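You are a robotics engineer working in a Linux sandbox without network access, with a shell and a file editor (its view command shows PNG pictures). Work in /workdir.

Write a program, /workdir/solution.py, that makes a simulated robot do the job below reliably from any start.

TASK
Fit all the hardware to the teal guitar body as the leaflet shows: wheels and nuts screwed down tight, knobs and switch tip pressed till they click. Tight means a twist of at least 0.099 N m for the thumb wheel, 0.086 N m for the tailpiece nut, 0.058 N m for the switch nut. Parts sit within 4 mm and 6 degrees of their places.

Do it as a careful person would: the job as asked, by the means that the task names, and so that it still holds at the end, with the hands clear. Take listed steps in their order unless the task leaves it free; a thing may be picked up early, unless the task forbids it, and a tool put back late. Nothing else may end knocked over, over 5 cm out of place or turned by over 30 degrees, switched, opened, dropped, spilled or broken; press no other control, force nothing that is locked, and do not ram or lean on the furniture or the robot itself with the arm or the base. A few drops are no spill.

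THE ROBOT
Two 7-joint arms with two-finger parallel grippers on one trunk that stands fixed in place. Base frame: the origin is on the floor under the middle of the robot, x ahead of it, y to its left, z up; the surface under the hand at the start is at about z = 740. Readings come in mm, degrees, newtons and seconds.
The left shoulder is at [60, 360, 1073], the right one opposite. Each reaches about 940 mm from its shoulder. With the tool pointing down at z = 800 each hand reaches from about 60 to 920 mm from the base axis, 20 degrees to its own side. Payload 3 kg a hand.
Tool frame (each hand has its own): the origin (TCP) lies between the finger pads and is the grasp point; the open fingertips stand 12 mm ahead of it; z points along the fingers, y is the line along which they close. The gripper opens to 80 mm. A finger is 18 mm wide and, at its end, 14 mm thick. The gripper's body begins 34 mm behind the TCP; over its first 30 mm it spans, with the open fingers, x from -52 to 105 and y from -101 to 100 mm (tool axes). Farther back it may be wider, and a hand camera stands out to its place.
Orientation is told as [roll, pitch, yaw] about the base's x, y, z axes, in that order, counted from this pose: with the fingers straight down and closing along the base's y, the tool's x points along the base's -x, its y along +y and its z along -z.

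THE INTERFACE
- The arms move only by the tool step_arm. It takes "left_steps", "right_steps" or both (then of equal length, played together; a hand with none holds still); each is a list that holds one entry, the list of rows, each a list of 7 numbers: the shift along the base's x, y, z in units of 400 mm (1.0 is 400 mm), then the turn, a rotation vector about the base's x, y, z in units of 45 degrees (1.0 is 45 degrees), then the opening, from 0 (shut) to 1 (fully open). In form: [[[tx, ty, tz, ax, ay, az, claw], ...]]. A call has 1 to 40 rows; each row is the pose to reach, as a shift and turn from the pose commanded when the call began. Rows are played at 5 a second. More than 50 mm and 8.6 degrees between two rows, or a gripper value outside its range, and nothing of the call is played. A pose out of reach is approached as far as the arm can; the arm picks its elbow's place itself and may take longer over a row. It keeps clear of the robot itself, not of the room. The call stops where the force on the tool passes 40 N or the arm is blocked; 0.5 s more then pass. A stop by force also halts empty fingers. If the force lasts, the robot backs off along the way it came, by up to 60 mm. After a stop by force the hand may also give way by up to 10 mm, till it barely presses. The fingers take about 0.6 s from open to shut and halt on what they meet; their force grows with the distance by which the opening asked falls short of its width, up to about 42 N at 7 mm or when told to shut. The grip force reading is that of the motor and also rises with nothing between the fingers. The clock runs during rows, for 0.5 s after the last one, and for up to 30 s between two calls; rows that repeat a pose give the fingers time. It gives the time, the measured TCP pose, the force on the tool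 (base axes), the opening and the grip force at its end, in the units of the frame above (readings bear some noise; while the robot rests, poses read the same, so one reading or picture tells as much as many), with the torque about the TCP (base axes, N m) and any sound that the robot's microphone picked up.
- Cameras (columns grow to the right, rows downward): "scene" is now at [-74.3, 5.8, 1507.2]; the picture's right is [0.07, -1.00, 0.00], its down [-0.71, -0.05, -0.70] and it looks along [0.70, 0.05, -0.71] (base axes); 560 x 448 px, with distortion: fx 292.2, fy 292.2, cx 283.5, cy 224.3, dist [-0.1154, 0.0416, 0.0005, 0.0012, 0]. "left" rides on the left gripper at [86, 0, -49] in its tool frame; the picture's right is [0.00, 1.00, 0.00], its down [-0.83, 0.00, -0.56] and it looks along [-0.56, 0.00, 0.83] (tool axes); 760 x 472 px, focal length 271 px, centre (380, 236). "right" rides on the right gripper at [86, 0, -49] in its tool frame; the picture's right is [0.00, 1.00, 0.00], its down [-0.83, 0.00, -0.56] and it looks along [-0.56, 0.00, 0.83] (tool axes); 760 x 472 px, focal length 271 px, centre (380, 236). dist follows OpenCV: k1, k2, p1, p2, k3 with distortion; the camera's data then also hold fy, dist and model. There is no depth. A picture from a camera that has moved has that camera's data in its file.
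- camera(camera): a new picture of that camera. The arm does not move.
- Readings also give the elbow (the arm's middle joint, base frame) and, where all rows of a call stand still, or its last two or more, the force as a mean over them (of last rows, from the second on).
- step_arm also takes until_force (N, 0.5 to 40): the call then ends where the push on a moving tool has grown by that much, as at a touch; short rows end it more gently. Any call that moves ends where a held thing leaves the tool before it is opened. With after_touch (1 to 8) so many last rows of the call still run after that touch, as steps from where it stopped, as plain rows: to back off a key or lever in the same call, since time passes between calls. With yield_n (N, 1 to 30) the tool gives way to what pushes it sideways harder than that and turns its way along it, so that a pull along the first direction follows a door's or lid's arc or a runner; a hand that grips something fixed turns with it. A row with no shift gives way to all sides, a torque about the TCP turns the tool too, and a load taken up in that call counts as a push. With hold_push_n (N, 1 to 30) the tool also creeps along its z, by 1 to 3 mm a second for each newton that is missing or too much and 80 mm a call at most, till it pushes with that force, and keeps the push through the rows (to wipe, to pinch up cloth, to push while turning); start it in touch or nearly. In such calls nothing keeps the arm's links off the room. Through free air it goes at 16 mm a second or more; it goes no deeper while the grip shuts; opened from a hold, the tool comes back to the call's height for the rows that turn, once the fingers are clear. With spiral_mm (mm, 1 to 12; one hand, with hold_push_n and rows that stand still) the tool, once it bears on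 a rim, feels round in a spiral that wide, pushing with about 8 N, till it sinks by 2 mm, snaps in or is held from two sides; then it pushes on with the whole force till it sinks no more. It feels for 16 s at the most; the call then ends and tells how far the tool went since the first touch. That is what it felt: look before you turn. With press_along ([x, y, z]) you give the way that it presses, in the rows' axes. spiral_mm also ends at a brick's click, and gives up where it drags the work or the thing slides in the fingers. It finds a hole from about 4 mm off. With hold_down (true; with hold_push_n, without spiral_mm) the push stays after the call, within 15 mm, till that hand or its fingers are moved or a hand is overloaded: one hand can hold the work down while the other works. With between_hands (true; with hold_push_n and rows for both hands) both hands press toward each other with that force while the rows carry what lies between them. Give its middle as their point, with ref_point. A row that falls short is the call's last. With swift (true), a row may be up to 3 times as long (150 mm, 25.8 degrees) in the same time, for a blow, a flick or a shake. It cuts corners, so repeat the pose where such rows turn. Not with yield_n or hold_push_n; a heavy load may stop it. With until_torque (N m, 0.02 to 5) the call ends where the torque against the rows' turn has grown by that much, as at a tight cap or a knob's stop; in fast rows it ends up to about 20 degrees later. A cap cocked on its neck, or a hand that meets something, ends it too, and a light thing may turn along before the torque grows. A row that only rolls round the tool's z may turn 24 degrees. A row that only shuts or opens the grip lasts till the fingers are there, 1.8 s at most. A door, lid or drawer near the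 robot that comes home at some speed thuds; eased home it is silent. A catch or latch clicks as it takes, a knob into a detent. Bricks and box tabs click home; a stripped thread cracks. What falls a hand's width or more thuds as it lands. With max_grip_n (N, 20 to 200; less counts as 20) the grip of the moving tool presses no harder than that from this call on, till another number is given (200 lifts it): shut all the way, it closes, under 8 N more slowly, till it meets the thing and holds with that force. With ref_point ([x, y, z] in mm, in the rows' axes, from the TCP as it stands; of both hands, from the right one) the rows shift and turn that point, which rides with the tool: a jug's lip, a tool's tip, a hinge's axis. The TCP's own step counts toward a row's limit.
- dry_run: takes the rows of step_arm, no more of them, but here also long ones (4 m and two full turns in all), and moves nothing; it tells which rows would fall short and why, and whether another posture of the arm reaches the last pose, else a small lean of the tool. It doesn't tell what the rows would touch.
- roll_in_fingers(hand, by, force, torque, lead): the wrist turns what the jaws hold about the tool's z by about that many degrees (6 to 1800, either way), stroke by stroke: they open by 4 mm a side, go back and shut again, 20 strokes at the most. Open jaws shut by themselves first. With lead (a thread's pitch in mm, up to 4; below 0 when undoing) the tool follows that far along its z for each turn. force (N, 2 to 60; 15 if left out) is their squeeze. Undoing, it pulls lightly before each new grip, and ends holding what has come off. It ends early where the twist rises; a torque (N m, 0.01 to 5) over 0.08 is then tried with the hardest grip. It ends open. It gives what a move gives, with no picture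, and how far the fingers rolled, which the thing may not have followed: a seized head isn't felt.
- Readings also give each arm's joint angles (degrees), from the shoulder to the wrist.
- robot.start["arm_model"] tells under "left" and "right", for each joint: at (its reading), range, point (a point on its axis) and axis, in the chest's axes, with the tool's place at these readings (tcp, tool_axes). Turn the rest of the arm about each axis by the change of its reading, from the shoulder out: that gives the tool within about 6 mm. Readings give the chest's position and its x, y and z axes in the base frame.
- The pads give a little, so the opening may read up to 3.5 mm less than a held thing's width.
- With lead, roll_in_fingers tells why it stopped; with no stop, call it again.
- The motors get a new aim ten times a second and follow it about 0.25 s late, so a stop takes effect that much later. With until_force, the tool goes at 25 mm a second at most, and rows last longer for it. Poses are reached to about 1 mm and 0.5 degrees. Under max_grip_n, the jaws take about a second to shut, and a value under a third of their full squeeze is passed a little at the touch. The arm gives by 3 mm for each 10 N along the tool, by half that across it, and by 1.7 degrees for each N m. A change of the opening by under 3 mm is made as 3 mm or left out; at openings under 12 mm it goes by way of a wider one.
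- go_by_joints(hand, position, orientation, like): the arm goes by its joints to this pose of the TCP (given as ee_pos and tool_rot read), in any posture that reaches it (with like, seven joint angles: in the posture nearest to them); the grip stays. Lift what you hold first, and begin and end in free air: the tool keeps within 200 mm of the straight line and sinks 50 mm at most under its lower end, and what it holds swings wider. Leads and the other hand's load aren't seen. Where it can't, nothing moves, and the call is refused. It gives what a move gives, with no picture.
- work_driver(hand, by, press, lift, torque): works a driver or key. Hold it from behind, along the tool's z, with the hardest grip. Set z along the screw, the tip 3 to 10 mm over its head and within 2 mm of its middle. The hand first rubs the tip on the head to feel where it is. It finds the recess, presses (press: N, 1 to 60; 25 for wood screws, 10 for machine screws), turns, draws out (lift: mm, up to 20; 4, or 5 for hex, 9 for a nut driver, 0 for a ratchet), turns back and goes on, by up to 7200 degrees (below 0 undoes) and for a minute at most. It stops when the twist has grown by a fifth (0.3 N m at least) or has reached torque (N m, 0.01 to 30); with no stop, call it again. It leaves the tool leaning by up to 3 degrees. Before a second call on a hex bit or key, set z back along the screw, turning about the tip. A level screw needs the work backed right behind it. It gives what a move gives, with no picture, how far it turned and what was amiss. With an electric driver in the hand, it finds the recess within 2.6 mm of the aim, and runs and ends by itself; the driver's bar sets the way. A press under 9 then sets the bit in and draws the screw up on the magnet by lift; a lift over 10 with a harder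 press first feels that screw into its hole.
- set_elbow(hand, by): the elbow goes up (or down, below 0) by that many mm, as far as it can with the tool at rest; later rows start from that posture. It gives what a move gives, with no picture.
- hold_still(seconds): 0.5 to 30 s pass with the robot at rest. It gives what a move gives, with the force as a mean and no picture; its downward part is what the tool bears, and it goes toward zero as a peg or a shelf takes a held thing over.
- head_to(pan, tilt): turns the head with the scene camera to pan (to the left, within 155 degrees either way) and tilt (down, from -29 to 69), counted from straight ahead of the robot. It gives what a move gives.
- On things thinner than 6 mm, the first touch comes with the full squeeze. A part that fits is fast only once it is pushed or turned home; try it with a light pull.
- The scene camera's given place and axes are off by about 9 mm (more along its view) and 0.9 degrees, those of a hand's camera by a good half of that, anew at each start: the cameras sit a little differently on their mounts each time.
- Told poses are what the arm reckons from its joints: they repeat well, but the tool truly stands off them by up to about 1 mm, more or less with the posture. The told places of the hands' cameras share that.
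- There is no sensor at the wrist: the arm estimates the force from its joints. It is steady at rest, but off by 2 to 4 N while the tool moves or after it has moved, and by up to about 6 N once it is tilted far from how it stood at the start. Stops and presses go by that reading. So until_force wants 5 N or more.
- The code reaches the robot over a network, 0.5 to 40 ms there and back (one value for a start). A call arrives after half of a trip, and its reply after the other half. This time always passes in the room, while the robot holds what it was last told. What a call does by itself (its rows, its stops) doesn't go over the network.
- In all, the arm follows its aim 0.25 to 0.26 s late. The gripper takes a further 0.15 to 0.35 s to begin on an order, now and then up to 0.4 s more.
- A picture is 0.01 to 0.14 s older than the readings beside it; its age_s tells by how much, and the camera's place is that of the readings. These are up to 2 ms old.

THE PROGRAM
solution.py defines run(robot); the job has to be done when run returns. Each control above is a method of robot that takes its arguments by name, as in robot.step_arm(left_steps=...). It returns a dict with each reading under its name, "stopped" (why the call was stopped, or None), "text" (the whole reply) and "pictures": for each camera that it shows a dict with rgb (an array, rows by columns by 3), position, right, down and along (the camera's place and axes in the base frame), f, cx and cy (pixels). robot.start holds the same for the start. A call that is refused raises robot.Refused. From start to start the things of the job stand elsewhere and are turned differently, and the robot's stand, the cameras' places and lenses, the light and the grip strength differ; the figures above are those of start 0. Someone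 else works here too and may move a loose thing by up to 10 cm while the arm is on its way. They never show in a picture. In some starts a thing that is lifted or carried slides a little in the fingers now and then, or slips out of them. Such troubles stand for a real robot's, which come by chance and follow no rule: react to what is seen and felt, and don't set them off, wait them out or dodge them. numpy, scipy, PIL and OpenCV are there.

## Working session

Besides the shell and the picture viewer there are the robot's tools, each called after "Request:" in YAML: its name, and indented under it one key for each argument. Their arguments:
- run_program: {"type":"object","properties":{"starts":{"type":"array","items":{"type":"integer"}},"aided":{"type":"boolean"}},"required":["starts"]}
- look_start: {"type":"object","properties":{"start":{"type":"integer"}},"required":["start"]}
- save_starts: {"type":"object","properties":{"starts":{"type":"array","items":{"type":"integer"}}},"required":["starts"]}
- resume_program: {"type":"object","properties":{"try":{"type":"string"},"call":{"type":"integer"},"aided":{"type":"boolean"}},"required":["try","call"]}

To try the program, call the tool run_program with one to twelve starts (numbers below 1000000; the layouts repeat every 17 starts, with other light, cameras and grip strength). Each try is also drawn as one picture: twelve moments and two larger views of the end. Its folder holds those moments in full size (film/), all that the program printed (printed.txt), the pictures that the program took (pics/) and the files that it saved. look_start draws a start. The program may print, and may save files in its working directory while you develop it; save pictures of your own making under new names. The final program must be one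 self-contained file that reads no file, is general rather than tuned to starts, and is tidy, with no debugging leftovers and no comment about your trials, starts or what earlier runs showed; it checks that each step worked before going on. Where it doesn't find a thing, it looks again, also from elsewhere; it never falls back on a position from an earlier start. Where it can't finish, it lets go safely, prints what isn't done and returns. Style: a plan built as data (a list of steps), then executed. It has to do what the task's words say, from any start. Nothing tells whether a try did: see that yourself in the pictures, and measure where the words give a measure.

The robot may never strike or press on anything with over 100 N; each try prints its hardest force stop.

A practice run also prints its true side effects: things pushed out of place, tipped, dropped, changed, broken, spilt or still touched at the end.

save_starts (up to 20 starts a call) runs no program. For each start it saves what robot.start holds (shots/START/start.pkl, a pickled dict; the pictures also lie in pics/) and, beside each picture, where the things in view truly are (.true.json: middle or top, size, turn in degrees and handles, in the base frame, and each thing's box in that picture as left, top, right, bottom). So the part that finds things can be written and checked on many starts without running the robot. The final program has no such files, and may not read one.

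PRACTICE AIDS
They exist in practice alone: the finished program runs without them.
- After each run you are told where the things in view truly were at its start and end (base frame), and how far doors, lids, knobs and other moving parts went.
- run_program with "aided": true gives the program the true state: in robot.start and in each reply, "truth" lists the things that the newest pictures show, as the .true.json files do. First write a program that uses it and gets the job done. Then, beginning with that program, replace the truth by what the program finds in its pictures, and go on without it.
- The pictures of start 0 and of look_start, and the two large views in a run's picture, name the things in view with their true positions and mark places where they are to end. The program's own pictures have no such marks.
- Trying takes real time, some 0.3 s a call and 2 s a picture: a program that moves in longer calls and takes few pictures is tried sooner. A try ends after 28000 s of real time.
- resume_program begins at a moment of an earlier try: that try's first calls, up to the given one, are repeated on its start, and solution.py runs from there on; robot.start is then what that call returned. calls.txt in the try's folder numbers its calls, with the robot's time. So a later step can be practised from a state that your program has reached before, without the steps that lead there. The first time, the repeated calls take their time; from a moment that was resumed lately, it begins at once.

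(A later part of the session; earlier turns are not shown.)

View /workdir/v/end35.png

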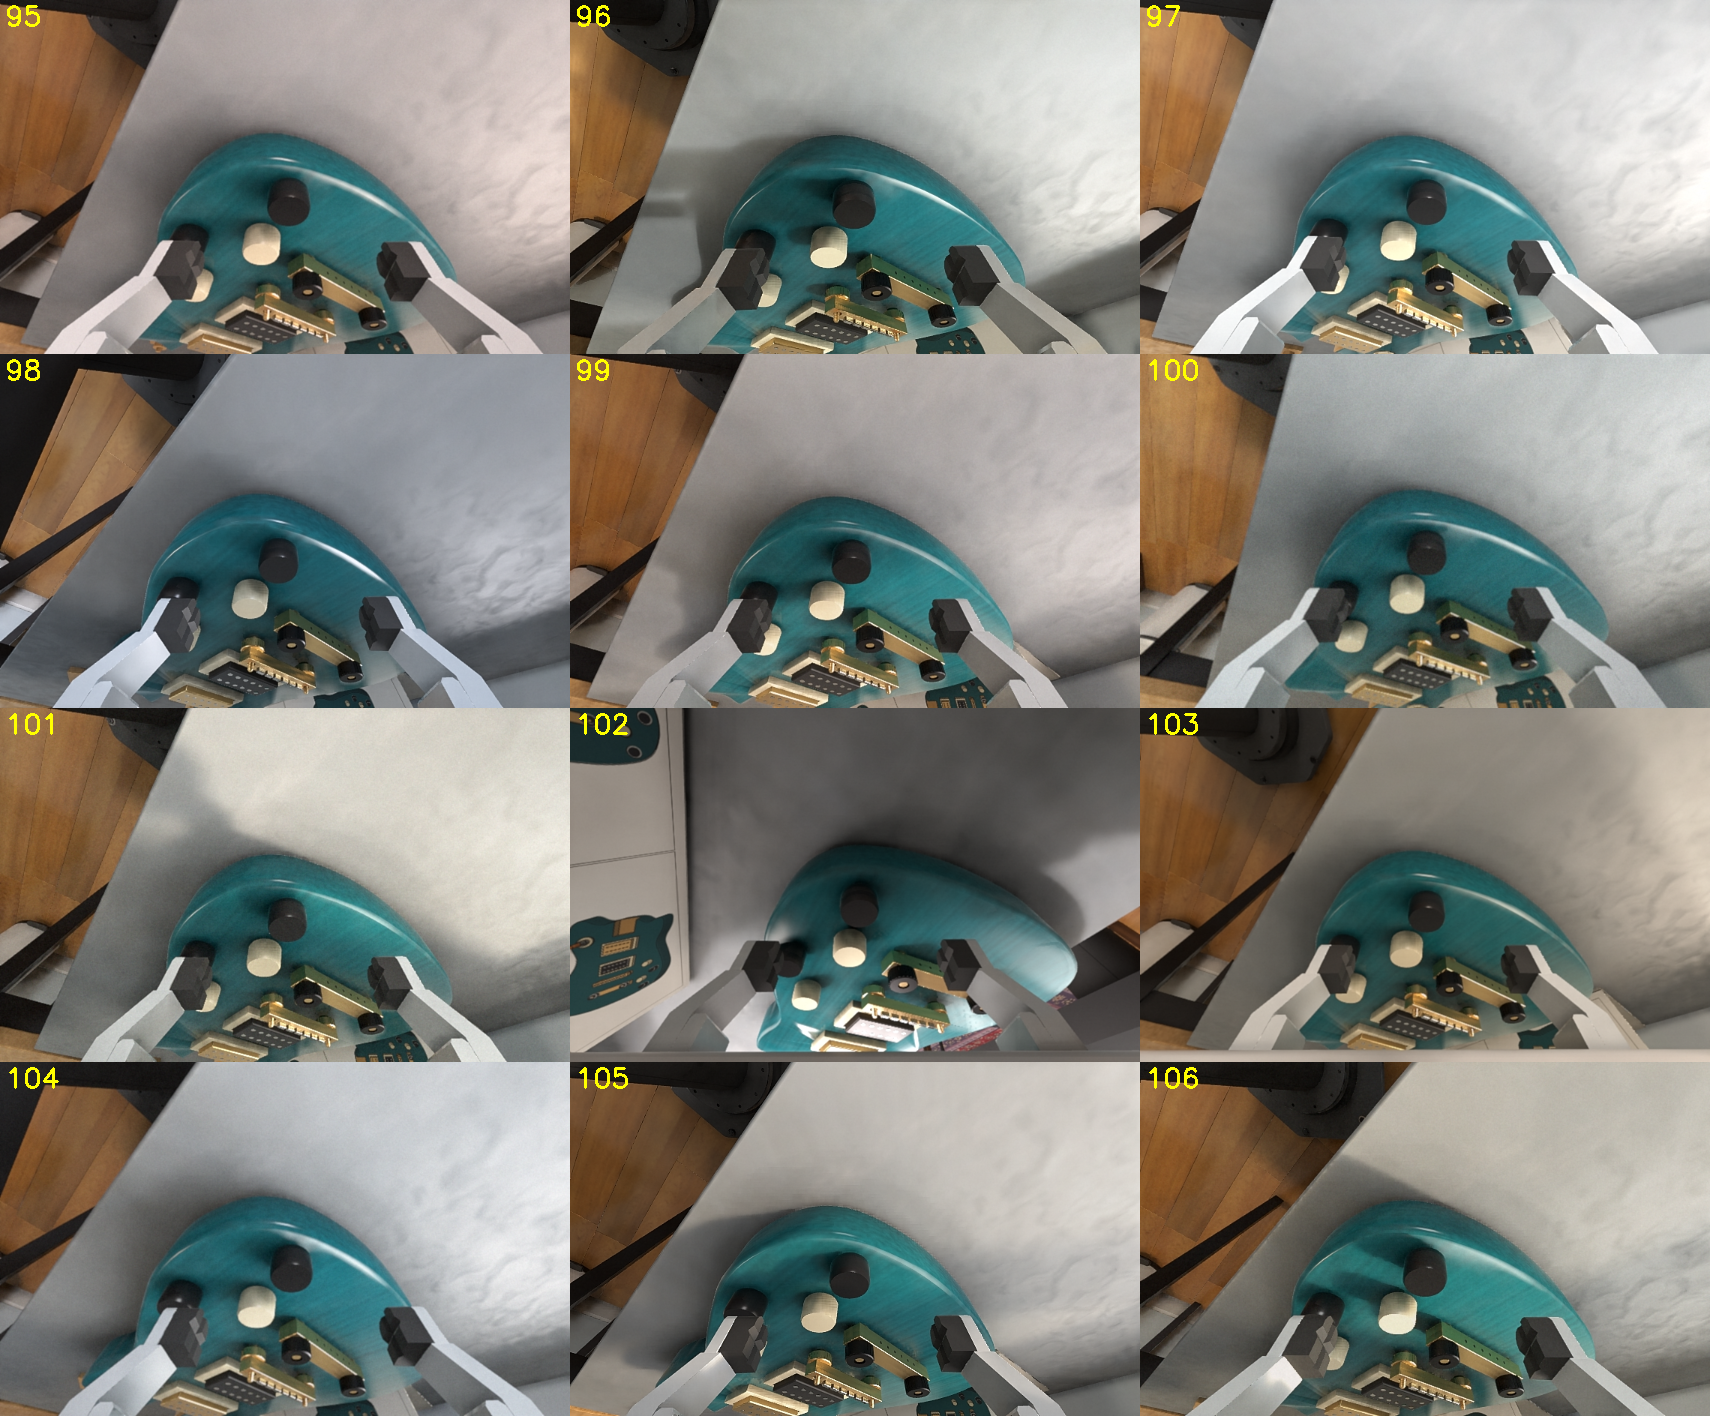

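View /workdir/v/tips.png

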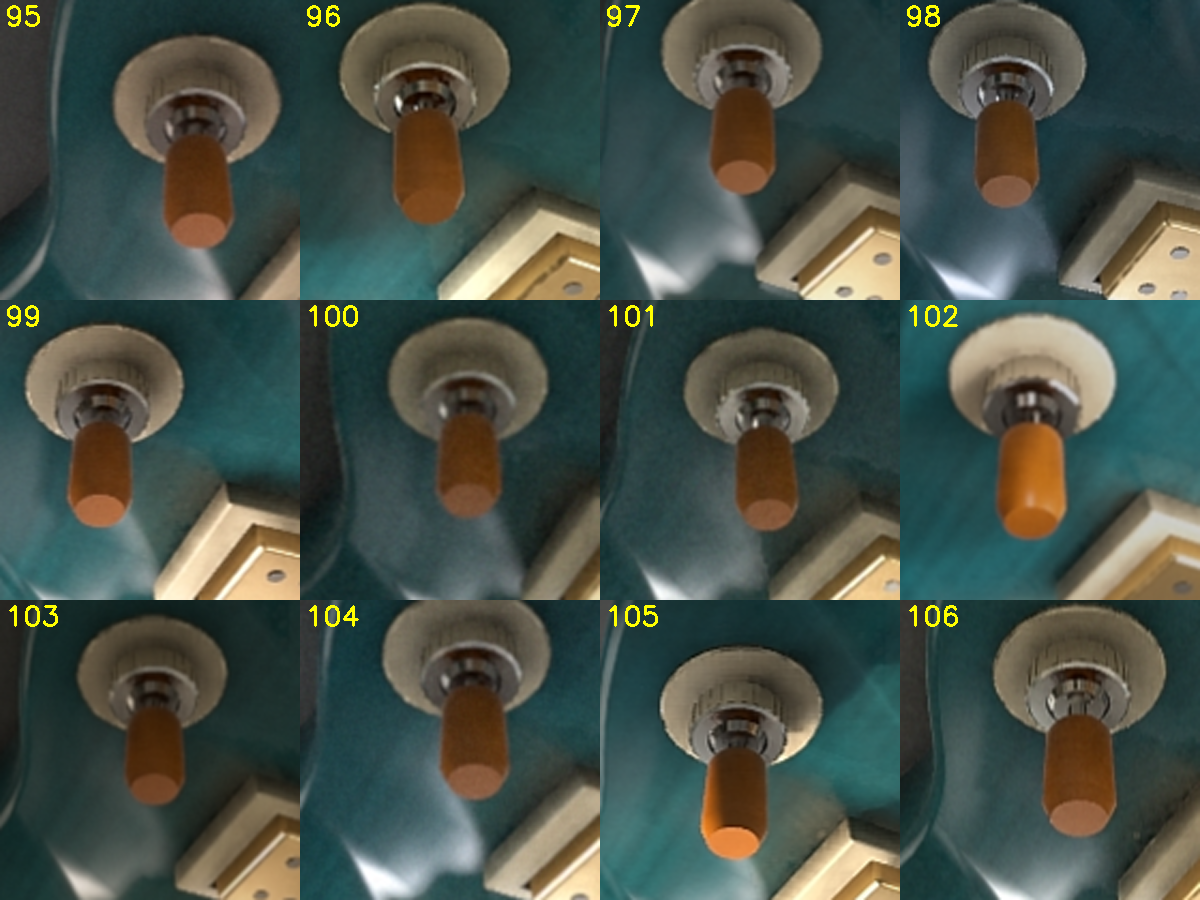

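```bash
cd /workdir && cmp solution.py solution_035.py && grep -n "^import\|^from" solution.py; echo ---; grep -n "print(" solution.py; echo ---; grep -nE "\bnote\(|truth|pickle|imread|imwrite|[^._a-z]open\(|TODO|debug|start [0-9]|trial" solution.py
```

```text
5:import contextlib
6:import copy
7:import functools
8:import itertools
9:from dataclasses import dataclass, replace
11:import cv2
12:import numpy as np
13:from scipy import ndimage
14:from scipy.interpolate import CubicSpline
15:from scipy.spatial.transform import Rotation
---
2007:                    print(f'{kind.name}: tight at {twist:.2f} N m, with a {"firm" if force == FIRM_GRIP else "full"} grip')
2077:                print(f'{step.kind.name}: {trouble}; looking again')
2100:        print(f'Stopping: {trouble}.')
2106:    print('Not done: ' + ', '.join(step.kind.name for step in job.to_do) if job.to_do else 'All the hardware is fitted.')
---
1004:    edges, trials = LEAFLET_EDGES[::3], []
1014:        trials.append((score.max(), yaw, places[score.argmax(), 0]))
1015:    _, yaw, place = max(trials, key=lambda trial: trial[0])
1152:    def open(self, gap):
```

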